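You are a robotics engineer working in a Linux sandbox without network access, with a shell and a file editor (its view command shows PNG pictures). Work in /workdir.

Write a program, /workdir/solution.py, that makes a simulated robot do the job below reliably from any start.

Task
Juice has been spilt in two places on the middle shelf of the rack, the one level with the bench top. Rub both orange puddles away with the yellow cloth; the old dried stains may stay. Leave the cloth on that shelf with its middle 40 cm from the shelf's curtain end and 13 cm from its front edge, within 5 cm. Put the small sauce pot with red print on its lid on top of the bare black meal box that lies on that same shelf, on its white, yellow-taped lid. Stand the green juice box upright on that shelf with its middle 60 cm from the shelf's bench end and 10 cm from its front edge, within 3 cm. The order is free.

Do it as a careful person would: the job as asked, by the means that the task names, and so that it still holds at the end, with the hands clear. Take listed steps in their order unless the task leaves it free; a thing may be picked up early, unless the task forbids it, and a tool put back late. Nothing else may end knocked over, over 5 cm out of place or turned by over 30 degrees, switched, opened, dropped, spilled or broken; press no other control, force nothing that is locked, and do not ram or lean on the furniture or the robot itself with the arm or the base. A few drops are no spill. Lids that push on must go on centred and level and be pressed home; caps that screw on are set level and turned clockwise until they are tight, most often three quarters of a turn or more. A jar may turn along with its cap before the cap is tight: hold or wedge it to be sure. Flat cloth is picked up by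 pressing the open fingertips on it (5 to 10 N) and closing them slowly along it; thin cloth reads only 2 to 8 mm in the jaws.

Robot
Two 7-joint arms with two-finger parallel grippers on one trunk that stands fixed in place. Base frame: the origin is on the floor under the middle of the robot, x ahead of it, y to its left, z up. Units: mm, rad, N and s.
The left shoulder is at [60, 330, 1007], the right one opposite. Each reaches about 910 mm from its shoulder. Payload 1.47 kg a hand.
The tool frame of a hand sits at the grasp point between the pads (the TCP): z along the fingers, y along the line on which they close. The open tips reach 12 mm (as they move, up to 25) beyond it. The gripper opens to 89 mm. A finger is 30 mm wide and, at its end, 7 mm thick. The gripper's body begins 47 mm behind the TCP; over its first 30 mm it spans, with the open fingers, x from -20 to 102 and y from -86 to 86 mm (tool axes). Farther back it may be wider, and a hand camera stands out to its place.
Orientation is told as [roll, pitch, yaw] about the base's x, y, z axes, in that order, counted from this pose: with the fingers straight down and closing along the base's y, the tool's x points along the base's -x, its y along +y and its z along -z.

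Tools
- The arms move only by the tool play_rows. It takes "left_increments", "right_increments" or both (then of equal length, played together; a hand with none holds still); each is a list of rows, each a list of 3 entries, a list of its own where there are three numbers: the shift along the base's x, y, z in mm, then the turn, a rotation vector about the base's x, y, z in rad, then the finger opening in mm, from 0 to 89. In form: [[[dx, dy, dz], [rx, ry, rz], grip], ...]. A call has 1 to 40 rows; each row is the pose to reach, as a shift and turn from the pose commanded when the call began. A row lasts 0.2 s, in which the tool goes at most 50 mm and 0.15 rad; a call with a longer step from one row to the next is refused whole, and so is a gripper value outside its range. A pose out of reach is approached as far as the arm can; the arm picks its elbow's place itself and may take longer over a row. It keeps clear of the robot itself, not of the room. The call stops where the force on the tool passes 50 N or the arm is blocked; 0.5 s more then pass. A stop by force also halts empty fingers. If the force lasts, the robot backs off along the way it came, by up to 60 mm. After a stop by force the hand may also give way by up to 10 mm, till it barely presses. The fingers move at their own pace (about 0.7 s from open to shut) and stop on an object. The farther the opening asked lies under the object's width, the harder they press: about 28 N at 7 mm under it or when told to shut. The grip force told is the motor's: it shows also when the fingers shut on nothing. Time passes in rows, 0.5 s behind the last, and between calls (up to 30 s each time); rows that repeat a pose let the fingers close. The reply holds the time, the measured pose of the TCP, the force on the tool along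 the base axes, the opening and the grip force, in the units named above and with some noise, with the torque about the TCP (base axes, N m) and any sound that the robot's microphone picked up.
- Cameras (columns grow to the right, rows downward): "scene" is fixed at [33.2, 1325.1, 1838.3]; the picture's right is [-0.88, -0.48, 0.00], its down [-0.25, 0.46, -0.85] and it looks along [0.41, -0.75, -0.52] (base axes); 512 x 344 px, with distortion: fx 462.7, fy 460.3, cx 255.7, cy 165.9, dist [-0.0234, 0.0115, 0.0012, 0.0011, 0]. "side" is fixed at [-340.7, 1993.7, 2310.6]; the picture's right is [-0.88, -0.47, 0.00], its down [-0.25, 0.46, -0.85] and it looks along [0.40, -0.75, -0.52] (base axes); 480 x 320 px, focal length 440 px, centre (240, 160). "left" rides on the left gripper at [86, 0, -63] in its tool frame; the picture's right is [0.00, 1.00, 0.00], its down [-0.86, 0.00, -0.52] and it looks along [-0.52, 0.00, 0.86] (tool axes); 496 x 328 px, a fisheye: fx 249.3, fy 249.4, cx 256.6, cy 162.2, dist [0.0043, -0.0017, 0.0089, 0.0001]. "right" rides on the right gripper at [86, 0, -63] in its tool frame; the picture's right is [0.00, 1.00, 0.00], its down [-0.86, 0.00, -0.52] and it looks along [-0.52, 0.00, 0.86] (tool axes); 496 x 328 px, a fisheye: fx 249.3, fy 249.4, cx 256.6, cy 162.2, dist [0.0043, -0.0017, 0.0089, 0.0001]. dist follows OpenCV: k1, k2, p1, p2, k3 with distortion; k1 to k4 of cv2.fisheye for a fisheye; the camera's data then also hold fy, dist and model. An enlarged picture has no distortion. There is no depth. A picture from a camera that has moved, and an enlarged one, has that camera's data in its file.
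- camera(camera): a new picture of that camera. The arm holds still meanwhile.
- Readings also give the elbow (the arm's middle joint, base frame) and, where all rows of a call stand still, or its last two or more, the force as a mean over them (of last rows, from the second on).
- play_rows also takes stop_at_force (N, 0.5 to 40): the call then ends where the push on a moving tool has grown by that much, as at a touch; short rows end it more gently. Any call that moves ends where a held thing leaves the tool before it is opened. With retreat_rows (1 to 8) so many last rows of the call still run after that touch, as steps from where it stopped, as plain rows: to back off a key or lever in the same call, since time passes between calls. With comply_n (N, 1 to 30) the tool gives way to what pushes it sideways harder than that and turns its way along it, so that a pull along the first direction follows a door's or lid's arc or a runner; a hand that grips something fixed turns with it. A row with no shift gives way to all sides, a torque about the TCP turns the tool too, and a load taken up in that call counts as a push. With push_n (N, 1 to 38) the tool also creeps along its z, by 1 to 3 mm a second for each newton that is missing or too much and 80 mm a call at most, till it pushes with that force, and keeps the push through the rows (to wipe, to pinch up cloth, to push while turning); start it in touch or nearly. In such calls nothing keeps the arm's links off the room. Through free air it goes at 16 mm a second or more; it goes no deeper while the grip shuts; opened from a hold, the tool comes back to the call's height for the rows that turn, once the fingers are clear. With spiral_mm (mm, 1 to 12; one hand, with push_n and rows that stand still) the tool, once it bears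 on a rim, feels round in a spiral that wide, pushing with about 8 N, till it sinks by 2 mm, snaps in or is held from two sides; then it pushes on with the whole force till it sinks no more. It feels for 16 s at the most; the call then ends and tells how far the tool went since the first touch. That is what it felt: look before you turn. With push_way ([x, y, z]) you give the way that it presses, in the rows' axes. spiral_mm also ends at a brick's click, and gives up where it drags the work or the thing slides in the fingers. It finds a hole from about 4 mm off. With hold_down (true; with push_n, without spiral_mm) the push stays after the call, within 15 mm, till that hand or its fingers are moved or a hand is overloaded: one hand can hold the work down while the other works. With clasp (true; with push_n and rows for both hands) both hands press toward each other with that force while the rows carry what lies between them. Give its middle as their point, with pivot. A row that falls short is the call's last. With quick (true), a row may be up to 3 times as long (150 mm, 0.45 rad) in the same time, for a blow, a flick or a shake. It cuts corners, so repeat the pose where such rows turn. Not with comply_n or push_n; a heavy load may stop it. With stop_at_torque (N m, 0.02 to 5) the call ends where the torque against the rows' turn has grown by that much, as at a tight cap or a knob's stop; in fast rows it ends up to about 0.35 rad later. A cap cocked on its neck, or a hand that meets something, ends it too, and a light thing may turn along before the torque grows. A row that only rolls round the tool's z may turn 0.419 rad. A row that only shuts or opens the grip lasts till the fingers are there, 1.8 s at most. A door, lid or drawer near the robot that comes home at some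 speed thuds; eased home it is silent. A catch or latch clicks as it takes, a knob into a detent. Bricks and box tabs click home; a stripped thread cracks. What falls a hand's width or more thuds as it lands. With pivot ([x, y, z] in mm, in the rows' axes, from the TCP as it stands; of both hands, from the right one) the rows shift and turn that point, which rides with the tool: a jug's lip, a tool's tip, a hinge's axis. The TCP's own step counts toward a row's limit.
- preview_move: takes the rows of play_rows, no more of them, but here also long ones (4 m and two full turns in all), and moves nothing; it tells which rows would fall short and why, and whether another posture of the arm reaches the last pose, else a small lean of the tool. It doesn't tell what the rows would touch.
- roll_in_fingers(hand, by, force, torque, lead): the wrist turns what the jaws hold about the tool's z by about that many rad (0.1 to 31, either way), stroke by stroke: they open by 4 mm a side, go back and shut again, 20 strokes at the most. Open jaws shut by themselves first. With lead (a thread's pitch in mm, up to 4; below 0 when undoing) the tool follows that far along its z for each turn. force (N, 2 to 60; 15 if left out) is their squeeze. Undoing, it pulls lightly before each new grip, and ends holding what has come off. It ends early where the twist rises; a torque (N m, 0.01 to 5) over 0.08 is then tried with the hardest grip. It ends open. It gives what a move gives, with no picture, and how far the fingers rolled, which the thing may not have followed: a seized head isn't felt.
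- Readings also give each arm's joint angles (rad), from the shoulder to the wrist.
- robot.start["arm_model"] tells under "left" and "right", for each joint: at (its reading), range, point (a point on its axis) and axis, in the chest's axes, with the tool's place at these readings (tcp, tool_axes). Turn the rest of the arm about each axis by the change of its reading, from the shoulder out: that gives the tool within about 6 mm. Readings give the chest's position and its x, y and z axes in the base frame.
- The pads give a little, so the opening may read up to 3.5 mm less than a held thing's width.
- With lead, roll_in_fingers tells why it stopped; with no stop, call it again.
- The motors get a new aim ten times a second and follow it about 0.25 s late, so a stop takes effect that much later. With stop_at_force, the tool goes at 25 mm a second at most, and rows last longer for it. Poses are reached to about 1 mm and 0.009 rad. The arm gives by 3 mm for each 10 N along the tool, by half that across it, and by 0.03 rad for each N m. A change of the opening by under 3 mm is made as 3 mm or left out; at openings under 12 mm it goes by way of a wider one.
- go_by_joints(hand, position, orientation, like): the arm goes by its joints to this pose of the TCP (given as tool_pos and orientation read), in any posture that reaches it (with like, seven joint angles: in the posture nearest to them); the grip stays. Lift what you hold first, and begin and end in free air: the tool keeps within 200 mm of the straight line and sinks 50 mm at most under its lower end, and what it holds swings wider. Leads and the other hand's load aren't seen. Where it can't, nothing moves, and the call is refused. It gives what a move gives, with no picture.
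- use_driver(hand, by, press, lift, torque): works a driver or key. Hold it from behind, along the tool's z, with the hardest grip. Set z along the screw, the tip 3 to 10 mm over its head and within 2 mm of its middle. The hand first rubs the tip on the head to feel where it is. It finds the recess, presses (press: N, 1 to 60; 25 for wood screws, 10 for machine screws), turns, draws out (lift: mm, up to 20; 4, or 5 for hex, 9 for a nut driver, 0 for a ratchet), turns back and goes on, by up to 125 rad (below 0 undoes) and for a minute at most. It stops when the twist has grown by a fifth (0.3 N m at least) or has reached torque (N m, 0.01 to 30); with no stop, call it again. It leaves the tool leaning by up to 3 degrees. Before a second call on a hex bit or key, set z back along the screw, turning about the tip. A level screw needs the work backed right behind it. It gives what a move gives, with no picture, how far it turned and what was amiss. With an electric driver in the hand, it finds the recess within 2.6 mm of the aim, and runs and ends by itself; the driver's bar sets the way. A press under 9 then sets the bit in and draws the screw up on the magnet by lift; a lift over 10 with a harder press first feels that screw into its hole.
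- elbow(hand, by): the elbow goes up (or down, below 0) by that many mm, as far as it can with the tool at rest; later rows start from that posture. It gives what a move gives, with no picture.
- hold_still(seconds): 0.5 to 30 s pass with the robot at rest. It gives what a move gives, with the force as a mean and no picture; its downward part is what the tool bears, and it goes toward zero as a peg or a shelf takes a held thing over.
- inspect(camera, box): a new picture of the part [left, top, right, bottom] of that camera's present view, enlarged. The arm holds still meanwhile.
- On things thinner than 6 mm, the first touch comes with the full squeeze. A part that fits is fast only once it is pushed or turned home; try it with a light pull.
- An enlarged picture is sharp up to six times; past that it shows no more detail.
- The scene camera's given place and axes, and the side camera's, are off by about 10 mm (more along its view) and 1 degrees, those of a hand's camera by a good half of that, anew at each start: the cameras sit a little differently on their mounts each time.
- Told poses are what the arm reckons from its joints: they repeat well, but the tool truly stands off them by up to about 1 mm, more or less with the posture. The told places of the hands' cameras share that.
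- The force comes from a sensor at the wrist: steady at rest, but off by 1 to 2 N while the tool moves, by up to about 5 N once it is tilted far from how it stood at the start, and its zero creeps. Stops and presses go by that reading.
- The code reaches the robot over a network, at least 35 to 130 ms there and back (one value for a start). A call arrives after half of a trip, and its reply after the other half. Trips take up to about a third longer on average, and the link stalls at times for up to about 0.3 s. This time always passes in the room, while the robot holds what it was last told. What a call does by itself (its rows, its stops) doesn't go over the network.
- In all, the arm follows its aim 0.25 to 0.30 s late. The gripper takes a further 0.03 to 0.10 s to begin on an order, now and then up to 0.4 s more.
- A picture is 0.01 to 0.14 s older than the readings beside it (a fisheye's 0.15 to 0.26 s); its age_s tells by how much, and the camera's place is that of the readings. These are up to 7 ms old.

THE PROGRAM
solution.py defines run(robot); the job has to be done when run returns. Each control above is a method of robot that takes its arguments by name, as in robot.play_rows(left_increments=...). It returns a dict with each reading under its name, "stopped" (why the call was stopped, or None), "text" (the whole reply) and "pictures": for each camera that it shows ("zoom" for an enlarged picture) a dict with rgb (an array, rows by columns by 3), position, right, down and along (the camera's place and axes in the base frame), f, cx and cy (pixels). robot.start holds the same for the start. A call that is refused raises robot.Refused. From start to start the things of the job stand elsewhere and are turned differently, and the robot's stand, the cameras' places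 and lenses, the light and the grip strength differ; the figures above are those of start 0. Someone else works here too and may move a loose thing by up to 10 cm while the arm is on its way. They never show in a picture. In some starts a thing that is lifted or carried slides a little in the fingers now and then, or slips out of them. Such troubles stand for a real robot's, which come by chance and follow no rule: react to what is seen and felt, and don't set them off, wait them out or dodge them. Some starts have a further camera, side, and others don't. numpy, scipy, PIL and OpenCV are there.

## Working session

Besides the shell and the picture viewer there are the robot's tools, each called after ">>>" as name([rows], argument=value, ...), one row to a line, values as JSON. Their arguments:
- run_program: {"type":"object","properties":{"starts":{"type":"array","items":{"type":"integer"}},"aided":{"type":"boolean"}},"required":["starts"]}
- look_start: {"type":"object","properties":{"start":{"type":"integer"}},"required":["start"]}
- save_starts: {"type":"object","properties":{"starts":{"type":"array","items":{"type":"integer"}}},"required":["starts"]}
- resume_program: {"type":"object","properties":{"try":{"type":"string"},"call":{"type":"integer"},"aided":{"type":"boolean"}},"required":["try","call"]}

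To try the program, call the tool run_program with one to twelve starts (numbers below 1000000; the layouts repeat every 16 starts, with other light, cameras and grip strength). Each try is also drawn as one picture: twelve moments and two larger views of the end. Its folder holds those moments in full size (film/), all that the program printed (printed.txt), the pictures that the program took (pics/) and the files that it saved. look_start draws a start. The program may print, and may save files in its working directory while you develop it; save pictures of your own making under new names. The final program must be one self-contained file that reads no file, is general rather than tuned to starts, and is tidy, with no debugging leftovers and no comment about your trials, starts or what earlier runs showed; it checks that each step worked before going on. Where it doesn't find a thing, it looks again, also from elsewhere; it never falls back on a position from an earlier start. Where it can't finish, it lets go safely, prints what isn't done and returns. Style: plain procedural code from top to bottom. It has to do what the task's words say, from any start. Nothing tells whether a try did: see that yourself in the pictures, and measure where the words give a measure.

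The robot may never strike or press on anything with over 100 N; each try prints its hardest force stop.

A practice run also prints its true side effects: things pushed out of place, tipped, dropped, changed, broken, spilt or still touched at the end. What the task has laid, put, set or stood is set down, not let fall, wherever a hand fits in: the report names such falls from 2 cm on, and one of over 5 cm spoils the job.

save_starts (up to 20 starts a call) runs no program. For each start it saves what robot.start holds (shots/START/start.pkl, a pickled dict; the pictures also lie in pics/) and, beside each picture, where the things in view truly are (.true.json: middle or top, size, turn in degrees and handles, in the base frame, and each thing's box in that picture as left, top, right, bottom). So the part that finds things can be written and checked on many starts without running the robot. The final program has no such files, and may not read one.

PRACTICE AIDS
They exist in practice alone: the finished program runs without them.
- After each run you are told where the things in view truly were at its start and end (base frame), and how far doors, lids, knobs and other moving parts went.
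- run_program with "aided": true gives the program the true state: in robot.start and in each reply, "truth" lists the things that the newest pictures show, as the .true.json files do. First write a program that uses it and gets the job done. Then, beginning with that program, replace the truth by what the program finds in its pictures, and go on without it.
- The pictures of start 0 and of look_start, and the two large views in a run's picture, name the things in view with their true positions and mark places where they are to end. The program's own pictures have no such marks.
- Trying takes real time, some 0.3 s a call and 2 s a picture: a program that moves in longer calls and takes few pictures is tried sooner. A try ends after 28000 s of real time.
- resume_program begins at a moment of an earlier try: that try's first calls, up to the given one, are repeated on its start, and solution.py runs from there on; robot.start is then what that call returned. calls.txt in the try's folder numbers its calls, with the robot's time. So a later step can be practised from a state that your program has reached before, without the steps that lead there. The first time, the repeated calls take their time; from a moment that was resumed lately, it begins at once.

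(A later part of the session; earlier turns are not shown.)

```bash
cd /workdir && python3 tools/brief.py 014; ls runs/014_start66; cat runs/014_start66/log.txt | cut -c1-260
```

```text
014_start66 L2 |pot#7 END t=103.8 real=273 looks=15 
014_start85 L5 |pot#5 cost0.63 STOP[stopped in row 4 (right hand): the held thing left the tool; the commanded pose is now the] SET_DOWN-FAIL |pot#8 END t=106.8 real=286 looks=16 
014_start92 L12 |pot#5 END t=88.1 real=238 looks=14 
014_start93 L13 |pot#7 END t=108.7 real=298 looks=15 
calls.txt
film
film.png
log.txt
pics
printed.txt
shots.pkl
solution.py
  7.0   42 rack [710.  198.8 909.3  -0.1] support 0.87
 23.9   67    play r 7 [-35. 220. 220.] yaw 0.13 pitch 0.89 w 88.9 g 0 F [ 0.2 -0.6  0. ]  
 26.0   72    play r 6 [-35. 430. 220.] yaw 0.28 pitch 0.90 w 88.9 g 0 F [-0.1  0.   0.6]  
 29.4   80    play r 11 [-149.   40.  250.] yaw 0.01 pitch 0.65 w 88.9 g 0 F [ 0.2 -0.1  0.2]  
 30.8   84    play l 4 [-36. 680. 220.] yaw -0.05 pitch 0.90 w 88.9 g 0 F [-0.1 -1.5  2.1]  
 33.2   91    play l 6 [-34. 861. 220.] yaw 0.12 pitch 0.91 w 88.9 g 0 F [-0.1 -1.7  1.6]  
 33.2   92 rack [710.2 198.  908.4  -0.1] support 0.86
 33.2   94   look#0 r mjp m(115,246,0,3) j(203,461,0,1) p(152,102,0,0) wet [13200, 1392, 368, 64]
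 33.2   94     truth clean(120,801,13,yNone,tNone) chill(152,104,17,y-146.0,t0) taped(114,247,26,y-177.0,t0) juice(200,462,60,y-90.0,t0)
 33.2   95   look#1 r mjp m(114,251,0,3) j(201,465,0,5) p(152,102,0,0) wet [8576, 4992, 2496, 1472, 64]
 33.2   95     truth clean(120,801,13,yNone,tNone) chill(152,104,17,y-146.0,t0) taped(114,247,26,y-177.0,t0) juice(200,462,60,y-90.0,t0)
 33.2   96   look#2 l mjc m(114,251,0,3) j(201,461,0,-4) p(152,102,0,0) c(123,800,0,7) wet [8576, 4752, 3424, 1472, 64]
 33.2   96     truth clean(120,801,13,yNone,tNone) chill(152,104,17,y-146.0,t0) taped(114,247,26,y-177.0,t0) juice(200,462,60,y-90.0,t0)
 33.2   96   look#3 l c m(114,251,0,3) j(201,461,0,-4) p(152,102,0,0) c(120,796,0,9) wet [8576, 4768, 3472, 1472, 192, 64]
 33.2   96     truth clean(120,801,13,yNone,tNone) chill(152,104,17,y-146.0,t0) taped(114,247,26,y-177.0,t0) juice(200,462,60,y-90.0,t0)
 40.1  110    play l 5 [-151.  761.  251.] yaw 0.00 pitch 0.65 w 88.9 g 0 F [ 0.  -1.1  1. ]  
 42.1  115    play r 7 [-30. 201. 220.] yaw 0.11 pitch 0.90 w 88.9 g 0 F [ 0.5 -0.4  0.1]  
 42.1  116   look#4 r mjp m(117,246,0,2) j(205,463,0,3) p(152,101,0,0) c(120,796,0,9) wet [13120, 4592, 3472, 192, 112, 64, 48]
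 42.1  116     truth clean(120,801,13,yNone,tNone) chill(152,104,17,y-146.0,t0) taped(114,247,26,y-177.0,t0) juice(200,462,60,y-90.0,t0)
 44.6  122    play r 4 [110. 199. 220.] yaw 0.09 pitch 0.90 w 88.9 g 0 F [ 0.4 -0.3  0. ]  
 44.6  123   look#5 r mjpb m(115,245,0,3) j(203,463,0,1) p(153,104,0,0) c(120,796,0,9) b(298,140,0,-1) wet [13120, 4640, 3472, 192, 112, 64, 48]
 44.6  123     truth clean(120,801,13,yNone,tNone) chill(152,104,17,y-146.0,t0) taped(114,247,26,y-177.0,t0) juice(200,462,60,y-90.0,t0)
 48.5  132    play r 9 [-151.   42.  252.] yaw 0.00 pitch 0.65 w 88.9 g 0 F [ 0.  -0.6  0.6]  
 49.9  135    play l 4 [-30. 719. 221.] yaw -0.01 pitch 0.90 w 88.9 g 0 F [ 0.  -1.2  1.6]  
 49.9  137   look#6 l jbc m(115,245,0,3) j(201,461,0,-5) p(153,104,0,0) c(120,799,0,6) b(298,140,0,-1) wet [4720, 3424]
 49.9  137     truth clean(120,801,13,yNone,tNone) chill(152,104,17,y-146.0,t0) taped(114,247,26,y-177.0,t0) juice(200,462,60,y-90.0,t0)
 49.9  137 >transfer pot
 49.9  140   plan right cost 0.18 total 0.37 [153. 104.  33.] yaw -0.54 pitch 0.65 vias 2 0.9s
 49.9  140 >pick_up pot
 56.3  149    play l 5 [-149.  762.  250.] yaw -0.00 pitch 0.65 w 88.9 g 0 F [ 0.3 -1.5  1.3]  
 60.2  155    play r 14 [118. 125.  88.] yaw -0.54 pitch 0.64 w 84.0 g 0 F [-0.3 -0.1  0.1]  
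 60.2  157   look#7 r mpb m(115,245,0,3) j(201,461,0,-5) p(152,101,0,0) c(120,799,0,6) b(296,138,0,-1) wet [4720, 3424]
 60.2  157     truth clean(120,801,13,yNone,tNone) chill(152,104,17,y-146.0,t0) taped(114,247,26,y-177.0,t0) juice(200,462,60,y-90.0,t0)
 61.8  160    play r 2 [131. 119.  66.] yaw -0.55 pitch 0.65 w 84.0 g 0 F [-0.1 -0.2  0. ]  
 61.8  162   look#8 r pb m(115,245,0,3) j(201,461,0,-5) p(152,101,0,0) c(120,799,0,6) b(296,138,0,-1) wet [4720, 3424]
 61.8  162     truth clean(120,801,13,yNone,tNone) chill(152,104,17,y-146.0,t0) taped(114,247,26,y-177.0,t0) juice(200,462,60,y-90.0,t0)
 64.8  169    play r 6 [152. 102.  32.] yaw -0.54 pitch 0.65 w 84.0 g 0 F [ 0.1 -0.1  0.5] ['stop_at_force'] 
 66.0  171    play r 1 [152. 101.  33.] yaw -0.54 pitch 0.65 w 52.0 g 14 F [ 0.4 -0.4  1.3]  
 66.0  171 <pick_up True
 66.0  171 >set_down right 54.0
 67.2  173    play r 3 [152. 101.  49.] yaw -0.54 pitch 0.65 w 52.0 g 13 F [ 0.1 -0.3 -0.6]  
 67.2  173 >sight_box right 54.0
 67.2  174   plan right cost 0.21 total 0.31 [152. 101.  99.] yaw -0.42 pitch 0.65 vias 2 0.5s
 69.9  181    play r 8 [152. 101.  99.] yaw -0.43 pitch 0.65 w 52.0 g 14 F [ 0.2 -0.4 -0.3]  
 69.9  182   look#9 r b m(115,245,0,3) j(201,461,0,-5) p(152,101,66,7) c(120,799,0,6) b(296,135,0,1) wet [4720, 3424]
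 69.9  182     truth clean(120,801,13,yNone,tNone) chill(151,101,83,y-139.0,t0) taped(114,247,26,y-177.0,t0) juice(200,462,60,y-90.0,t0)
 69.9  182   plan right cost 0.04 total 0.11 [ 55. 165.  99.] yaw -0.04 pitch 0.65 vias 1 0.1s
 73.5  192    play r 12 [ 54. 166. 100.] yaw -0.04 pitch 0.66 w 52.0 g 14 F [-0.1 -0.3 -0.6]  
 73.5  194   look#10 r mb m(116,245,0,2) j(201,461,0,-5) p(54,166,67,29) c(120,799,0,6) b(296,135,0,1) wet [4720, 3424]
 73.5  194     truth clean(120,801,13,yNone,tNone) chill(53,166,84,y-117.0,t0) taped(114,247,26,y-177.0,t0) juice(200,462,60,y-90.0,t0)
 73.5  194 <sight_box True
 73.5  194   plan right cost 0.04 total 0.08 [115. 245.  99.] yaw 0.18 pitch 0.65 vias 2 0.0s
 77.0  205    play r 11 [116. 244.  99.] yaw 0.19 pitch 0.65 w 52.0 g 14 F [ 0.2 -0.4 -0.4]  
 77.0  206   look#11 r mb m(116,245,0,2) j(201,461,0,-5) p(116,244,66,41) c(120,799,0,6) b(296,135,0,1) wet [4720, 3424]
 77.0  206     truth clean(120,801,13,yNone,tNone) chill(115,244,83,y-104.0,t0) taped(114,247,26,y-177.0,t0) juice(200,462,60,y-90.0,t0)
 80.2  215    play r 11 [116. 244.  83.] yaw 0.19 pitch 0.65 w 52.0 g 14 F [ 0.1 -0.3  0.9] ['stop_at_force'] stopped in row 10 (right hand): the force on the tool changed by as much as was asked; the commanded pose now lies on the row's line, as far along as 
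 81.2  217    play r 1 [116. 244.  83.] yaw 0.19 pitch 0.65 w 78.0 g 0 F [ 0.1 -0.4  0.5]  
 83.0  221    play r 5 [ 83. 239. 146.] yaw 0.18 pitch 0.66 w 78.0 g 0 F [ 0.   0.1 -0.4]  
 83.0  221 <set_down True
 85.2  227    play r 3 [  7. 244. 220.] yaw 0.15 pitch 0.90 w 88.9 g 0 F [ 0.1 -0.1  0. ]  
 85.2  229   look#12 r mjpb m(116,245,0,2) j(203,462,0,2) p(116,242,50,41) c(120,799,0,6) b(296,135,0,1) wet [4192, 3424]
 85.2  229     truth clean(120,801,13,yNone,tNone) chill(114,244,68,y-105.0,t0) taped(114,247,26,y-177.0,t0) juice(200,462,60,y-90.0,t0)
 85.2  229 <transfer True
 89.0  236    play r 8 [ 33. 461. 220.] yaw 0.27 pitch 0.90 w 88.9 g 0 F [ 0.1 -0.3  0.3]  
 89.0  238   look#13 r mjpb m(116,245,0,2) j(202,461,0,1) p(115,240,50,41) c(120,799,0,6) b(296,135,0,1) wet [5072, 3344]
 89.0  238     truth clean(120,801,13,yNone,tNone) chill(114,244,68,y-105.0,t0) taped(114,247,26,y-177.0,t0) juice(200,462,60,y-90.0,t0)
 96.0  255    play r 13 [-149.   44.  252.] yaw 0.01 pitch 0.65 w 88.9 g 0 F [-0.1 -0.3  0.3]  
100.3  266    play l 4 [-49. 799. 220.] yaw 0.06 pitch 0.90 w 88.9 g 0 F [ 0.1 -0.9  1.2]  
100.3  267   look#14 l jc m(116,245,0,2) j(202,461,0,1) p(115,240,50,41) c(122,800,0,8) b(296,135,0,1) wet [4848, 3488]
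100.3  267     truth clean(120,801,13,yNone,tNone) chill(114,244,68,y-105.0,t0) taped(114,247,26,y-177.0,t0) juice(200,462,60,y-90.0,t0)
103.8  273    play l 5 [-151.  763.  251.] yaw -0.00 pitch 0.65 w 88.9 g 0 F [ 0.3 -0.6  1.2]  
103.8  273 END m(116,245,0,2) j(202,461,0,1) p(115,240,50,41) c(122,800,0,8) b(296,135,0,1)
```

```bash
cd /workdir && wc -l src/* && cat src/p7_move.py
```

```text
  115 src/p0_head.py
  100 src/p1_rack.py
   85 src/p2_arm.py
   90 src/p3_solids.py
  204 src/p4_things.py
  112 src/p5_notice.py
  132 src/p6_plan.py
  148 src/p7_move.py
  440 src/p8_jobs.py
 1426 total


# ---------------------------------------------------------------- moving and looking

OPEN = 89.0


def call(control, **arguments):
    """Use one of the robot's controls and keep its readings. False if it is refused."""
    try:
        state["reading"] = getattr(state["robot"], control)(**arguments)
    except state["robot"].Refused:
        return False
    return True


def play(hand, poses, opening=None, **options):
    """Play poses as rows. Tells why they were stopped, or None."""
    state["opening"][hand] = float(state["opening"][hand] if opening is None else opening)
    for first in range(0, len(poses), 40):
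        start, start_axes = tool_pose(hand)
        rows = [[(state["turn"] @ (position - start)).tolist(),
                 (state["turn"] @ rotation_vector(axes @ start_axes.T)).tolist(), state["opening"][hand]]
                for position, axes in poses[first:first + 40]]
        if not call("play_rows", **{f"{hand}_increments": rows}, **options):
            return "refused"
        if state["held"]:
            name, offset, turn = state["held"]
            position, axes = tool_pose(hand)
            state["things"][name] = make_thing(name, position + axes @ offset, axes @ turn)
        if state["reading"]["stopped"]:
            return state["reading"]["stopped"]
    return None


def move(hand, corners, stride=30.0, opening=None, **options):
    """Go straight through the corners. True if the hand got to the last one."""
    stopped = play(hand, through([tool_pose(hand)] + corners, stride), opening, **options)
    return not stopped and np.linalg.norm(tool_pose(hand)[0] - corners[-1][0]) < 10


def set_fingers(hand, opening):
    play(hand, [tool_pose(hand)], opening)


def rest_pose(hand):
    """A pose before the shoulder, clear of the rack, with the camera looking ahead."""
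    position = np.array([350.0, 360.0 if hand == "left" else -360.0, 1160.0])
    return (position - state["origin"]) @ state["turn"], state["turn"].T @ tool_axes(0.0, 0.65)


def rest(hand):
    """Take a hand out of the rack, and its arm into the posture of rest. True if it is out."""
    position, axes = rest_pose(hand)
    if hand == state["working"]:
        here, body, solids = tool_pose(hand), hand_spheres(state["opening"][hand]), surroundings(hand)
        outside = np.array([position[0], (here[0][1] + position[1]) / 2, position[2] - 60])
        ways = (route(hand, reading(hand, "joint angles"), here, goal, body, solids)[1]
                for goal in ((position, axes), (position, here[1]), (outside, here[1])))
        way = next((way for way in ways if way), None)
        if way is None or not move(hand, way[1:], 40.0):
            return False
        state["working"] = None
    if np.abs(reading(hand, "joint angles") - state["rest"][hand]).max() > 0.15:
        call("go_by_joints", hand=hand, position=(state["origin"] + state["turn"] @ position).tolist(),
             orientation=Rotation.from_matrix(state["turn"] @ axes @ FINGERS_DOWN).as_euler("xyz").tolist(),
             like=state["rest"][hand].tolist())
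    return True


def planned(planner, *arguments):
    """A planner's plan. If there is none from where the working hand is, that hand goes to rest first."""
    plan = planner(*arguments)
    if plan is None and state["working"] and rest(state["working"]):
        plan = planner(*arguments)
    return plan


def come_to(plan, opening=None):
    """Bring the plan's hand along its route, once the other one is out of the way. True if it got there."""
    hand = plan["hand"]
    if state["working"] not in (None, hand) and not rest(state["working"]):
        return False
    state["working"] = hand
    return move(hand, plan["way"][1:], 12.0 if state["held"] else 36.0, opening)


def snapshot(hand):
    """A picture from a hand's camera, with the arms' postures and openings."""
    arms = [(arm, reading(arm, "joint angles"), reading(arm, "width")) for arm in HANDS]
    return hand, state["robot"].camera(camera=hand)["pictures"][hand], arms


def take_in(hand, picture, arms):
    """Learn from a snapshot. Gives the names of the things that it shows."""
    view = make_view(picture, state["mount"][hand], state["origin"], state["turn"])
    add_colours(view, np.vstack([arm_spheres(*arm) for arm in arms]))
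    held = state["held"][0] if state["held"] else None
    shown = [name for name in LOOKS if name != held and notice_thing(view, name)]
    bare, wet = wet_cells(view)
    state["wet"] = np.where(bare, wet, state["wet"])
    shown += ["cloth"] * notice_cloth(view)
    state["doubted"] -= set(shown)
    state["last"].update({name: thing["position"] for name, thing in state["things"].items()})
    return shown


def look(hand):
    return take_in(*snapshot(hand))


def viewpoint(point, swing=0.0, hands=HANDS, backs=(170, 110, 230)):
    """A plan that brings a camera before and above a point, from the side by the angle swing."""
    options = []
    for hand in hands:
        solids, natural = surroundings(hand), 0.5 * heading(hand, point)[0]
        for back, aside, height in grid(backs, [0, -0.4, 0.4], [220, 180]):
            bearing = about_z(swing + aside)[:, 0]
            pose = np.append(point[:2] - back * bearing[:2], height), tool_axes(natural + 0.7 * (swing + aside), 0.9)
            hidden = not unblocked(pose[0] + 105 * UP, point[None] + 60 * UP, None)[0]
            cost = 0.3 * abs(aside) + 0.001 * abs(back - backs[0]) + 0.002 * (220 - height) + 0.3 * hidden
            cost += 0.3 * abs(natural) + 0.1 * (hand != state["working"])
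            options.append(option(hand, [pose], hand_spheres(OPEN), solids, cost))
    return best_option(options)


def look_at(point, swing=0.0):
    """Go and look at a point. Gives the names of the things seen."""
    plan = planned(viewpoint, np.asarray(point, float), swing)
    return look(plan["hand"]) if plan and come_to(plan, OPEN) else []


def sure_of(name):
    return name in state["things"] and name not in state["doubted"]


def find(name):
    """Look for a thing till it is sure: where it was, from several sides, then all along the shelf."""
    last = state["last"].get(name)
    looks = [(last, swing) for swing in (0.0, 0.6, -0.6)] if last is not None else []
    looks += [([x, y, 0], 0.0) for y in (200, 400, 600, 800, 1000) for x in (140, 280)]
    return sure_of(name) or any(name in look_at(*where) for where in looks)


def find_again(*names):
    """Look afresh at things that may have moved. True if all are found."""
    state["doubted"].update(names)
    return all([find(name) for name in names])
```

```bash
cd /workdir && cat src/p8_jobs.py
```

```text
# ---------------------------------------------------------------- moving the pot and the juice box

# For each thing: the height of the grasp on its axis and the hand's best pitch; how high it is carried.
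GRASPS, LIFT = {"pot": (31.0, 0.75), "juice": (68.0, 1.0)}, {"pot": 16.0, "juice": 22.0}
HOVER = 70.0


def load_spheres(name, offset, turn):
    """Spheres in the tool frame that cover a held thing."""
    if name == "pot":
        spheres = np.c_[np.vstack([circle(14, 7, 6), circle(20, 25, 10)]), np.full(16, 7.0)]
    else:
        spheres = grid([-9, 9], [-13, 13], [9, 30, 52, 74, 96, 109], [9])
    return placed(spheres, [(offset, turn)])


def grasp_sides(name, bearing):
    """The headings from which the jaws can close, level, across a thing, each with the thing's width."""
    thing = state["things"][name]
    if name == "pot":
        return [(yaw, thing["size"][0]) for yaw in bearing + np.arange(-1.65, 1.7, 0.15)]
    return [(np.arctan2(side * x, -side * y), width) for side in (1, -1)
            for (x, y, z), width in zip(thing["axes"].T, thing["size"][:2]) if abs(z) < 0.5]


def grasp_options(name, hand):
    """Ways to take a thing between the jaws; at the edge of the arm's reach, between their tips."""
    thing, solids, options = state["things"][name], surroundings(hand), []
    (height, best_pitch), floor, pitches = GRASPS[name], thing["position"][2], np.arange(0.45, 1.3, 0.1)
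    if not standing(thing["axes"]):
        height, best_pitch, floor, pitches = 80.0, 0.45, 0.0, np.arange(0.15, 0.8, 0.1)
    point = thing["position"] + height * thing["axes"][:, 2]
    bearing, distance = heading(hand, point)
    for yaw, width in grasp_sides(name, bearing):
        for pitch, lean, room, short in grid(pitches, [1.0, 0.5], [30, 16], [0, 8, 15] if distance > REACH - 40 else [0]):
            axes = tool_axes(yaw, pitch)
            under = tip_reach(width) * np.cos(pitch) + 16 * np.sin(pitch)
            grasp = np.append(point[:2], max(point[2], floor + under + 5.5)) - short * about_z(yaw)[:, 0], axes
            if abs(yaw - 0.6 * bearing) > 2.0 or not within_reach(hand, grasp):
                continue
            hover = shifted(grasp, HOVER * unit((1 - lean) * UP - lean * axes[:, 2]))
            cost = (0.1 * (yaw - 0.6 * bearing) ** 2 + 0.6 * (pitch - best_pitch) ** 2 + 0.05 * (1 - lean)
                    + 0.01 * (30 - room) + 0.012 * short + 0.15 * bearing ** 2 + 0.05 * (hand != state["working"]))
            options.append(option(hand, [hover, grasp], hand_spheres(width + room), solids, cost,
                                  width=width, opening=width + room))
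    return options


def hold_of(name, pose):
    """How a thing sits in the jaws that have closed on it at this pose: (name, its foot, its axes), tool frame."""
    thing = state["things"][name]
    offset = (thing["position"] - pose[0]) @ pose[1] * [1, 0, 1]
    return name, offset, pose[1].T @ thing["axes"]


def goal_of(spot):
    """The pose that a thing is to take: the spot or, for None, upright in the middle of the meal box's lid."""
    box = state["things"].get("meal box")
    return spot or (box["position"] + box["size"][2] * UP, np.eye(3))


def placing_options(hand, held, axes, width, goal):
    """Ways to set down a thing, held with the tool at these axes, and to come away. Upright, it may face any way."""
    name, offset, turn = held
    solids, natural, options = surroundings(hand, [name]), 0.6 * heading(hand, goal[0])[0], []
    body = np.vstack([hand_spheres(width), load_spheres(*held)])
    finals = [goal[1] @ turn.T]
    if standing(goal[1]):
        finals = [about_z(natural + swing - yaw_of(turn.T)) @ turn.T for swing in np.arange(-1.2, 1.25, 0.15)]
    for final in finals:
        down = goal[0] - final @ offset, final
        away = shifted(down, HOVER * unit(0.4 * UP - final[:, 2]))
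        leaving = risk(placed(hand_spheres(width + 24), through([shifted(down, 10 * UP), away], 25.0)), solids)
        cost = 0.1 * (yaw_of(final) - natural) ** 2 + 0.015 * np.sum((final - axes) ** 2) + 0.5 * leaving
        options.append(option(hand, [shifted(down, LIFT[name] * UP)], body, solids, cost, down=down, away=away))
    return options


def plan_grasp(name, spot):
    """The best grasp of a thing from which it can also be stood on its goal."""
    costs = {}

    def placing_cost(grasp):
        hand, width, pose = grasp["hand"], grasp["width"], grasp["corners"][-1]
        held = hold_of(name, pose)
        key = hand, width, tuple(held[2][:, 2].round(2))
        if key not in costs:
            options = sorted(placing_options(hand, held, pose[1], width, goal_of(spot)), key=lambda way: way["cost"])
            costs[key] = min(way["cost"] + in_reach(way, state["rest"][hand]) for way in options[:8])
        return costs[key]

    return best_option([grasp for hand in HANDS for grasp in grasp_options(name, hand)], placing_cost)


def holding(hand):
    return reading(hand, "width") > state["opening"][hand] + 1.5


def all_still(hand, name):
    """Look. True if the thing is seen where it was, and nothing else has been moved or has turned up."""
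    before = {other: middle(thing) for other, thing in state["things"].items()}
    state["doubted"].add(name)
    return name in look(hand) and all(
        other in before and np.linalg.norm(middle(thing) - before[other]) < (7 if other == name else 15)
        for other, thing in state["things"].items())


def pick_up(name, plan):
    """Come up to a thing, watching it on the way, and close the jaws on it. True if it is held."""
    hand, (hover, grasp), aim = plan["hand"], plan["corners"], middle(state["things"][name])
    if not come_to(plan, plan["opening"]) or not all_still(hand, name):
        return False
    if move(hand, [(0.6 * hover[0] + 0.4 * grasp[0], grasp[1])], 15.0) and all_still(hand, name):
        if move(hand, [shifted(grasp, (middle(state["things"][name]) - aim) * [1, 1, 0])], 8.0, stop_at_force=5):
            set_fingers(hand, plan["width"] - 7.5)
            if holding(hand):
                state["held"] = hold_of(name, tool_pose(hand))
                return True
            set_fingers(hand, plan["opening"])
    move(hand, [hover], 15.0)
    look(hand)
    return False


def let_go(hand, opening, away):
    """Open the jaws and draw the hand back."""
    state["held"] = None
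    set_fingers(hand, opening)
    move(hand, [away], 15.0)


def carry(hand, width, goal):
    """Bring the held thing to just above a goal, and look. Gives the plan, or None."""
    plan = holding(hand) and best_option(placing_options(hand, state["held"], tool_pose(hand)[1], width, goal))
    if not plan or not come_to(plan) or not holding(hand):
        return None
    look(hand)
    return plan


def sight_box(hand, width):
    """Carry the pot, as high as the lid, to where the meal box shows past it. True once the box is seen at rest."""
    height, foot = SHAPES["meal box"][0][2], state["things"]["pot"]["position"]
    if foot[2] < height:
        carry(hand, width, (np.append(foot[:2], height), np.eye(3)))
    side = 1 if foot[1] > state["last"]["meal box"][1] else -1
    for offset in side * np.repeat([100, -100, 160, -160], 2):
        centre = state["last"]["meal box"]
        back = np.clip(centre[0] - 35, 0, 60)
        state["doubted"].add("meal box")
        carry(hand, width, (centre + [-back, offset * np.sqrt(1 - (back / offset) ** 2), height], np.eye(3)))
        if sure_of("meal box") and np.linalg.norm(state["last"]["meal box"] - centre) < 12:
            return True
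    return False


def lower(hand, depth):
    """Lower the held thing by up to that depth. True if it came to stand."""
    here = tool_pose(hand)
    return play(hand, through([here, shifted(here, -depth * UP)], 2.0), stop_at_force=3.5) and holding(hand)


def set_down(hand, width, spot):
    """Carry the held thing to its goal and lower it till it stands. True if it was set down there."""
    name = state["held"][0]
    if not move(hand, [shifted(tool_pose(hand), LIFT[name] * UP)], 7.0):
        return False
    for _ in range(3):
        goal = goal_of(spot) if spot or sight_box(hand, width) else None
        plan = goal and carry(hand, width, goal)
        if not plan:
            return False
        unmoved = spot or sure_of("meal box") and np.linalg.norm(goal_of(spot)[0] - goal[0]) < 12
        if unmoved and lower(hand, LIFT[name] + 6):
            let_go(hand, width + 24, plan["away"])
            state["things"][name]["position"][2] = goal[0][2]
            return True
    return False


def put_away(hand, width, home):
    """After a carry that failed: put what is still held back where it was, and clear the hand."""
    name = state["held"][0]
    carry(hand, width, home)
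    if not (holding(hand) and lower(hand, state["things"][name]["position"][2] + 8)):
        state["things"][name]["position"][2] = 0.0
    position, axes = tool_pose(hand)
    let_go(hand, width + 24, (position + HOVER * unit(0.6 * UP - axes[:, 2]), axes))


def transfer(name, spot):
    """Take a thing to its goal, and look at the outcome. False if there is no way to it now."""
    for _ in range(8):
        plan = planned(plan_grasp, name, spot) if find(name) and (spot or find("meal box")) else None
        if plan is None:
            return False
        if pick_up(name, plan):
            home = state["things"][name]["position"], state["things"][name]["axes"]
            if not set_down(plan["hand"], plan["width"], spot):
                put_away(plan["hand"], plan["width"], home)
            state["last"][name] = middle(state["things"][name]) * [1, 1, 0]
            return find_again(name)
    return False


def stopover(spots, name, spot):
    """The first of the spots to which the juice box can be moved so that the named thing can go to its own."""
    juice, solids = state["things"]["juice"], surroundings("left", ["juice", "shelf"])
    for pose in spots:
        state["things"]["juice"] = make_thing("juice", *pose)
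        helps = risk(load_spheres("juice", *pose), solids) < 0.1 and plan_grasp(name, spot)
        state["things"]["juice"] = juice
        if helps and plan_grasp("juice", pose):
            return pose
    return None


def spots_aside():
    """Where the juice box can stand, the nearest to its goal first."""
    shifts = sorted(grid([0, 90], np.arange(-450, 451, 75), [0]), key=np.linalg.norm)
    return [(JUICE_GOAL + shift, np.eye(3)) for shift in shifts]


def spots_lying():
    """Where the fallen juice box can be laid near the front, its cap turned toward the robot or sideways."""
    juice, spots = state["things"]["juice"], []
    for yaw, shift in grid([np.pi, 2.3, -2.3, 1.6, -1.6, 0.9], [0, -100]):
        axes = about_z(yaw - yaw_of(juice["axes"])) @ juice["axes"]
        spots.append((JUICE_GOAL + [0, shift, juice["position"][2]] - 60 * axes[:, 2], axes))
    return spots


def place_pot():
    """Put the pot on the meal box; if the juice box bars the way, move that first."""
    if transfer("pot", None):
        return True
    spot = all(map(sure_of, ("pot", "meal box", "juice"))) and stopover(spots_aside(), "pot", None)
    return bool(spot) and transfer("juice", spot)


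def place_juice():
    """Stand the juice box on its goal; if it has fallen awkwardly, lay it round first."""
    goal = JUICE_GOAL, np.eye(3)
    if transfer("juice", goal):
        return True
    fallen = sure_of("juice") and not standing(state["things"]["juice"]["axes"])
    spot = fallen and stopover(spots_lying(), "juice", goal)
    return bool(spot) and transfer("juice", spot)


def pot_placed():
    pot, box = state["things"].get("pot"), state["things"].get("meal box")
    return sure_of("pot") and bool(box) and pot["position"][2] > 30 and margin_on(box, pot["position"]) > 36


def juice_placed():
    juice = state["things"].get("juice")
    return sure_of("juice") and standing(juice["axes"]) and np.linalg.norm((juice["position"] - JUICE_GOAL)[:2]) < 18


# ---------------------------------------------------------------- wiping

PRESS = {"push_n": 8, "push_way": [0, 0, -1]}
PINCH_HEIGHT, RUB_HEIGHT = 30.0, 45.0


def puddles():
    """The cells of each orange patch that is still where juice was spilt."""
    return [CELLS[part] for part in blobs(state["wet"], 60) if (part & state["spilt"]).any()]


def rub_corners(start):
    """The corners of a zigzag over each puddle, and last the cloth's goal."""
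    corners, left = [start], puddles()
    while left:
        cells = left.pop(int(np.argmin([np.linalg.norm(cells.mean(0) - corners[-1]) for cells in left])))
        centre, half = (cells.max(0) + cells.min(0)) / 2, np.ptp(cells, axis=0) / 2
        reach = max(half[1] - 15, 6) * np.sign(corners[-1][1] - centre[1] + 0.1)
        lanes = np.linspace(reach, -reach, int(abs(reach) / 12) + 2)
        corners += [centre + [side * max(half[0] - 5, 20), lane, 0] for lane in lanes for side in (-1, 1)]
    return corners[1:] + [CLOTH_GOAL]


def wipe_options(hand):
    """Ways to pinch the cloth, each with the poses that rub the puddles."""
    centre, solids, options = state["things"]["cloth"]["position"], surroundings(hand, ["cloth"]), []
    obstacles = surroundings(hand, ["cloth", "shelf"])
    bunch = np.c_[grid([-65, -20, 20, 65], [-35, 35], [25]), np.full(8, 20.0)]
    nudges = grid(np.arange(-30, 31, 10), np.arange(-30, 31, 10), [0])
    for yaw, pitch in grid([0, -0.25, 0.25, -0.5, 0.5], [0.45, 0.55, 0.65, 0.75]):
        axes = tool_axes(yaw, pitch)
        body = np.vstack([placed(hand_spheres(20), [(RUB_HEIGHT * UP, axes)]), placed(bunch, [(0 * UP, about_z(yaw))])])
        corners = []
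        for corner in rub_corners(centre):
            for nudge in nudges[np.argsort(np.linalg.norm(nudges, axis=1), kind="stable")]:
                if risk(body + np.append(corner + nudge, 0), obstacles) < 0.15:
                    break
            corners.append((corner + nudge + RUB_HEIGHT * UP, axes))
        rub = through([(centre + RUB_HEIGHT * UP, axes)] + corners, 15.0)
        cost = risk(np.vstack([body + np.append(position[:2], [0, 0]) for position, _ in rub]), obstacles)
        cost += 0.3 * yaw ** 2 + 0.5 * (pitch - 0.45) + 0.1 * (hand != state["working"])
        options.append(option(hand, [(centre + [-40, 0, 150], axes), (centre + 55 * UP, axes)],
                              hand_spheres(OPEN), solids, cost, rub=corners))
    return options


def rubbing_cost(choice):
    poses = through([choice["corners"][-1]] + choice["rub"], 50.0)
    return follow(choice["hand"], state["rest"][choice["hand"]], poses, choice["solids"], 30)[0]


def plan_wipe():
    return best_option([way for hand in HANDS for way in wipe_options(hand)], rubbing_cost)


def come_over_cloth():
    """Bring a hand over the cloth, and see from there that it still lies under it. Gives the plan, or None."""
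    for _ in range(5):
        plan = planned(plan_wipe) if find("cloth") else None
        if plan is None or not come_to(plan, OPEN):
            return None
        before = state["things"]["cloth"]["position"]
        state["doubted"].add("cloth")
        if "cloth" in look(plan["hand"]) and np.linalg.norm(state["things"]["cloth"]["position"] - before) < 15:
            return plan
    return None


def pinch_cloth(plan):
    """Press the open fingertips on the cloth and close them slowly. True if it is between them."""
    hand, (hover, over) = plan["hand"], plan["corners"]
    if move(hand, [over], 25.0) and play(hand, through([over, shifted(over, -45 * UP)], 6.0), stop_at_force=6):
        play(hand, [tool_pose(hand)] * 4, **PRESS)
        rows = [[[0, 0, 0], [0, 0, 0], float(opening)] for opening in np.maximum(np.linspace(85, -13, 23), 0)]
        state["opening"][hand] = 0.0
        if call("play_rows", **{f"{hand}_increments": rows}, **PRESS) and reading(hand, "width") > 2.5:
            return True
    let_go(hand, OPEN, hover)
    return False


def wipe():
    """Rub what is left of the puddles, leave the cloth on its goal, and look at the outcome."""
    plan = come_over_cloth()
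    if plan is None:
        return False
    if pinch_cloth(plan):
        hand = plan["hand"]
        level = [(np.append(position[:2], tool_pose(hand)[0][2]), axes) for position, axes in plan["rub"]]
        play(hand, through([tool_pose(hand)] + level, 15.0), **PRESS)
        position, axes = tool_pose(hand)
        state["last"]["cloth"] = state["things"]["cloth"]["position"] = position * [1, 1, 0]
        move(hand, [(position + 5 * UP, axes)])
        let_go(hand, OPEN, (position + [-15, 0, 70], axes))
    found = find_again("cloth")
    for cells in puddles():
        look_at(cells.mean(0))
    return found


def cloth_placed():
    return sure_of("cloth") and np.linalg.norm((state["things"]["cloth"]["position"] - CLOTH_GOAL)[:2]) < 28


def wiped():
    return state["spilt"].any() and not puddles() and cloth_placed()


# ---------------------------------------------------------------- the job

def begin(robot):
    """Set up what the program knows, and bring both arms to rest."""
    state.update(robot=robot, reading=robot.start, origin=np.zeros(3), turn=np.eye(3), held=None, working=None,
                 things={}, last={}, doubted=set(),
                 mount={hand: np.zeros(6) for hand in HANDS}, opening={hand: OPEN for hand in HANDS},
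                 wet=np.zeros(CELLS.shape[:2], bool), spilt=np.zeros(CELLS.shape[:2], bool))
    load_arm_model(robot.start)
    state["rest"] = {hand: inverse(hand, np.array([0, -0.5, 0, 2.2, 0, 0.8, 0]), *rest_pose(hand), 40) for hand in HANDS}
    for hand in HANDS:
        rest(hand)


def find_shelf():
    """Find the rack, look along its shelf from outside, and fit the rack and the cameras. True if it is found."""
    pictures = [(hand, state["robot"].start["pictures"][hand]) for hand in HANDS]
    pictures += [snapshot(hand)[:2] for hand in HANDS]
    pose, state["mount"], support = fit_rack(pictures, search_rack(pictures)[0])
    if support < 0.4:
        return False
    state["origin"], state["turn"] = rack_frame(pose)
    snapshots = []
    for y, hands in ((220, ["right"]), (430, HANDS), (680, ["left"]), (860, ["left"])):
        plan = viewpoint(np.array([140.0, y, 0]), 0.0, hands, (175, 230))
        if plan and come_to(plan):
            snapshots.append(snapshot(plan["hand"]))
    pose, state["mount"], support = fit_rack(pictures + [shot[:2] for shot in snapshots], pose)
    state["origin"], state["turn"] = rack_frame(pose)
    for shot in snapshots:
        take_in(*shot)
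    return support > 0.4


def find_puddles():
    """Now that the things are known, look for the two largest orange patches and mark them as spilt."""
    state["wet"][:] = False
    for y, x in grid([720, 900, 500, 300], [140, 280]):
        look_at([x, y, 0])
        parts = blobs(state["wet"], 800)[:2]
        if len(parts) == 2:
            break
    for part in parts:
        state["spilt"] |= ndimage.binary_dilation(part, iterations=3)


def run(robot):
    begin(robot)
    if not find_shelf():
        print("Not done: the rack was not found, so nothing was moved.")
        return
    for name in ("bag", "meal box", "pot", "juice"):
        find(name)
    find_puddles()
    steps = [("wiping the puddles away and leaving the cloth in its place", wiped, wipe),
             ("putting the pot on the meal box", pot_placed, place_pot),
             ("standing the juice box in its place", juice_placed, place_juice)]
    for _ in range(3):
        for _, done, work in steps:
            for _ in range(4):
                if done() or not work():
                    break
        find_again("juice", "pot", "meal box", "cloth")
        if all(done() for _, done, _ in steps):
            break
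    if state["working"]:
        rest(state["working"])
    for words, done, _ in steps:
        if not done():
            print("Not done:", words)
```

```bash
cd /workdir && for s in 66 85 92 93; do echo == $s; grep -n -i -E "stop|force" runs/014_start$s/calls.txt | cut -c1-300 | head; cat runs/014_start$s/printed.txt | head -5; done; head -30 runs/014_start66/calls.txt | cut -c1-200
```

```text
== 66
== 85
== 92
== 93
1 3.7 s go_by_joints
2 7.0 s go_by_joints
3 7.1 s camera
4 7.1 s camera
5 23.9 s play_rows
6 24.0 s camera
7 26.0 s play_rows
8 26.1 s camera
9 29.4 s play_rows
10 30.8 s play_rows
11 30.8 s camera
12 33.2 s play_rows
13 33.3 s camera
14 40.1 s play_rows
15 42.1 s play_rows
16 42.1 s camera
17 44.6 s play_rows
18 44.7 s camera
19 48.5 s play_rows
20 49.9 s play_rows
21 49.9 s camera
22 56.3 s play_rows
23 60.2 s play_rows
24 60.2 s camera
25 61.8 s play_rows
26 61.8 s camera
27 64.8 s play_rows
28 66.0 s play_rows
29 67.2 s play_rows
30 69.9 s play_rows
```

```bash
cd /workdir && sed -n '14,200p' runs/014_start85/log.txt | cut -c1-330
```

```text
 33.0  104   look#3 l c m(59,207,0,76) j(199,461,0,-5) p(177,205,0,0) b(300,145,0,-3) c(121,798,0,7) wet [4800, 3488, 48]
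 33.0  104     truth clean(120,802,12,yNone,tNone) chill(177,203,16,y-96.0,t0) taped(58,205,25,y75.0,t0) juice(200,463,59,y-90.0,t0)
 39.9  114    play l 4 [-30. 719. 220.] yaw 0.03 pitch 0.90 w 88.8 g 0 F [-0.9  0.1 -0.8]  
 39.9  116   look#4 l jc m(59,207,0,76) j(198,460,0,-3) p(177,205,0,0) b(300,145,0,-3) c(121,799,0,6) wet [4720, 3440]
 39.9  116     truth clean(120,802,12,yNone,tNone) chill(177,203,16,y-96.0,t0) taped(58,205,25,y75.0,t0) juice(200,463,59,y-90.0,t0)
 39.9  116 >transfer pot
 39.9  119   plan right cost 0.29 total 0.49 [177. 205.  33.] yaw -0.18 pitch 0.65 vias 1 0.8s
 39.9  119 >pick_up pot
 46.0  129    play l 7 [-200.  714.  251.] yaw -0.00 pitch 0.64 w 88.8 g 0 F [-0.3  0.2 -1. ]  
 49.5  137    play r 14 [137. 213.  89.] yaw -0.18 pitch 0.65 w 84.2 g 0 F [-0.3  0.3  0.4]  
 49.5  139   look#5 r mpb m(59,207,0,76) j(198,460,0,-3) p(178,202,0,0) b(298,143,0,-2) c(121,799,0,6) wet [4720, 3440]
 49.5  139     truth clean(120,802,12,yNone,tNone) chill(177,203,16,y-96.0,t0) taped(58,205,25,y75.0,t0) juice(200,463,59,y-90.0,t0)
 51.1  142    play r 2 [151. 210.  66.] yaw -0.19 pitch 0.65 w 84.2 g 0 F [-0.1  0.5  0.1]  
 51.1  144   look#6 r mpb m(59,207,0,76) j(198,460,0,-3) p(179,200,0,0) b(298,143,0,-2) c(121,799,0,6) wet [4720, 3440]
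 51.1  144     truth clean(120,802,12,yNone,tNone) chill(177,203,16,y-96.0,t0) taped(58,205,25,y75.0,t0) juice(200,463,59,y-90.0,t0)
 54.2  151    play r 6 [178. 200.  32.] yaw -0.17 pitch 0.64 w 84.2 g 0 F [ 0.2  0.2 -0.1] ['stop_at_force'] 
 56.2  155    play r 1 [178. 200.  33.] yaw -0.17 pitch 0.64 w 52.1 g 16 F [0.  0.3 0.3]  
 56.2  155 <pick_up True
 56.2  155 >set_down right 54.0
 57.4  159    play r 3 [178. 200.  48.] yaw -0.17 pitch 0.64 w 52.1 g 16 F [-0.1  0.5 -0.6]  
 57.4  159 >sight_box right 54.0
 57.4  159   plan right cost 0.59 total 0.63 [179. 201.  99.] yaw -0.59 pitch 0.64 vias 0 0.0s
 58.8  165    play r 5 [179. 199.  83.] yaw -0.47 pitch 0.65 w 45.9 g 0 F [ 0.2  0.  -0.3]  stopped in row 4 (right hand): the held thing left the tool; the commanded pose is now the measured one
 58.8  165 <sight_box False
 58.8  165 <set_down False
 58.8  165 >put_away right 54.0 [179.  200.4   0. ]
 60.0  170    play r 1 [179. 199.  83.] yaw -0.47 pitch 0.65 w 77.9 g 0 F [-0.2  0.1  0.2]  
 61.7  175    play r 5 [154. 212. 148.] yaw -0.47 pitch 0.65 w 77.9 g 0 F [-0.3  0.  -0.2]  
 61.7  175 <put_away False
 64.4  181    play r 8 [ 10. 198. 220.] yaw 0.13 pitch 0.90 w 88.8 g 0 F [ 0.2  0.2 -0.3]  
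 64.4  182   look#7 r mjpb m(59,205,0,76) j(202,461,0,-0) p(178,200,0,-17) b(298,143,0,-2) c(121,799,0,6) wet [4576, 3440]
 64.4  182     truth clean(120,802,12,yNone,tNone) chill(177,201,16,y-94.0,t0) taped(58,205,25,y75.0,t0) juice(200,463,59,y-90.0,t0)
 64.4  182 <transfer True
 64.4  182 >transfer pot
 64.4  184   plan right cost 0.30 total 0.41 [178. 200.  32.] yaw -0.19 pitch 0.75 vias 0 0.1s
 64.4  184 >pick_up pot
 68.5  191    play r 6 [131. 210.  84.] yaw -0.20 pitch 0.75 w 84.2 g 0 F [-0.2  0.1  0. ]  
 68.5  193   look#8 r mpb m(59,205,0,76) j(202,461,0,-0) p(179,197,0,-17) b(298,145,0,-2) c(121,799,0,6) wet [4576, 3440]
 68.5  193     truth clean(120,802,12,yNone,tNone) chill(177,201,16,y-94.0,t0) taped(58,205,25,y75.0,t0) juice(200,463,59,y-90.0,t0)
 70.2  195    play r 2 [150. 206.  64.] yaw -0.18 pitch 0.75 w 84.2 g 0 F [-0.3  0.5 -0.2]  
 70.2  197   look#9 r mpb m(59,205,0,76) j(202,461,0,-0) p(180,198,0,-17) b(298,148,0,-2) c(121,799,0,6) wet [4576, 3440]
 70.2  197     truth clean(120,802,12,yNone,tNone) chill(177,201,16,y-94.0,t0) taped(58,205,25,y75.0,t0) juice(200,463,59,y-90.0,t0)
 73.3  201    play r 6 [179. 198.  32.] yaw -0.19 pitch 0.75 w 84.2 g 0 F [-0.1  0.  -0.1] ['stop_at_force'] 
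 75.1  204    play r 1 [179. 197.  32.] yaw -0.19 pitch 0.75 w 51.5 g 17 F [-0.2  0.3  0. ]  
 75.1  204 <pick_up True
 75.1  204 >set_down right 54.0
 76.3  208    play r 3 [179. 197.  48.] yaw -0.19 pitch 0.75 w 51.5 g 16 F [-0.1 -0.2 -0.3]  
 76.3  208 >sight_box right 54.0
 76.3  208   plan right cost 0.03 total 0.10 [179. 197.  98.] yaw 0.00 pitch 0.75 vias 0 0.0s
 78.0  214    play r 5 [179. 197.  99.] yaw 0.00 pitch 0.75 w 51.5 g 16 F [-0.1 -0.1 -0.7]  
 78.0  215   look#10 r b m(59,205,0,76) j(202,461,0,-0) p(180,197,67,-6) b(298,140,0,-1) c(121,799,0,6) wet [4576, 3440]
 78.0  215     truth clean(120,802,12,yNone,tNone) chill(178,197,83,y-83.0,t0) taped(58,205,25,y75.0,t0) juice(200,463,59,y-90.0,t0)
 78.0  215   plan right cost 0.12 total 0.18 [ 34. 108.  98.] yaw -0.50 pitch 0.75 vias 2 0.0s
 83.0  229    play r 19 [ 34. 108.  98.] yaw -0.50 pitch 0.75 w 51.5 g 16 F [-0.2 -0.1 -0.7]  
 83.0  231   look#11 r mb m(60,204,0,74) j(202,461,0,-0) p(35,108,66,-35) b(298,140,0,-1) c(121,799,0,6) wet [4576, 3440]
 83.0  231     truth clean(120,802,12,yNone,tNone) chill(33,109,82,y-112.0,t0) taped(58,205,25,y75.0,t0) juice(200,463,59,y-90.0,t0)
 83.0  231 <sight_box True
 83.0  231   plan right cost 0.05 total 0.09 [ 59. 204.  98.] yaw 0.04 pitch 0.75 vias 1 0.0s
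 86.2  237    play r 9 [ 58. 204.  99.] yaw 0.04 pitch 0.75 w 51.5 g 16 F [-0.2  0.5 -0.7]  
 86.2  239   look#12 r mb m(59,205,0,76) j(202,461,0,-0) p(59,204,66,-4) b(298,140,0,-1) c(121,799,0,6) wet [4576, 3440]
 86.2  239     truth clean(120,802,12,yNone,tNone) chill(57,204,83,y-81.0,t0) taped(58,205,25,y75.0,t0) juice(200,463,59,y-90.0,t0)
 89.5  248    play r 11 [ 59. 204.  83.] yaw 0.04 pitch 0.75 w 51.5 g 16 F [0.  0.  0.3] ['stop_at_force'] stopped in row 11 (right hand): the force on the tool changed by as much as was asked; the commanded pose now lies on the row's line, as far along as 
 90.8  251    play r 1 [ 59. 204.  83.] yaw 0.04 pitch 0.75 w 77.5 g 0 F [-0.2 -0.3  0.1]  
 92.4  255    play r 5 [ 22. 202. 142.] yaw 0.04 pitch 0.75 w 77.5 g 0 F [-0.2 -0.2 -0.3]  
 92.4  255 <set_down True
 94.4  260    play r 5 [-110.  204.  220.] yaw 0.16 pitch 0.90 w 88.8 g 0 F [-0.4  0.2  0.1]  
 94.4  261   look#13 r mjpb m(59,205,0,76) j(197,458,0,4) p(58,202,50,-4) b(298,140,0,-1) c(121,799,0,6) wet [4576, 3440]
 94.4  261     truth clean(120,802,12,yNone,tNone) chill(57,204,67,y-81.0,t0) taped(58,205,25,y75.0,t0) juice(200,463,59,y-90.0,t0)
 94.4  261 <transfer True
 97.6  267    play r 9 [ 28. 459. 220.] yaw 0.29 pitch 0.89 w 88.4 g 0 F [-0.6  0.3 -0.2]  
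 97.6  268   look#14 r mjpb m(59,205,0,76) j(201,462,0,-2) p(58,204,50,-4) b(298,140,0,-1) c(121,799,0,6) wet [4832, 3488]
 97.6  268     truth clean(120,802,12,yNone,tNone) chill(57,204,67,y-81.0,t0) taped(58,205,25,y75.0,t0) juice(200,463,59,y-90.0,t0)
102.2  275    play r 14 [-200.   -8.  251.] yaw 0.01 pitch 0.65 w 88.4 g 0 F [-0.2  0.4  0. ]  
103.8  278    play l 5 [-50. 800. 220.] yaw 0.09 pitch 0.90 w 88.8 g 0 F [-0.8  0.2 -0.8]  
103.8  280   look#15 l jc m(59,205,0,76) j(201,462,0,-2) p(58,204,50,-4) b(298,140,0,-1) c(121,799,0,8) wet [4736, 3504, 128]
103.8  280     truth clean(120,802,12,yNone,tNone) chill(57,204,67,y-81.0,t0) taped(58,205,25,y75.0,t0) juice(200,463,59,y-90.0,t0)
106.8  286    play l 6 [-200.  712.  251.] yaw 0.01 pitch 0.66 w 88.8 g 0 F [-0.6  0.  -0.7]  
106.8  286 END m(59,205,0,76) j(201,462,0,-2) p(58,204,50,-4) b(298,140,0,-1) c(121,799,0,8)
```

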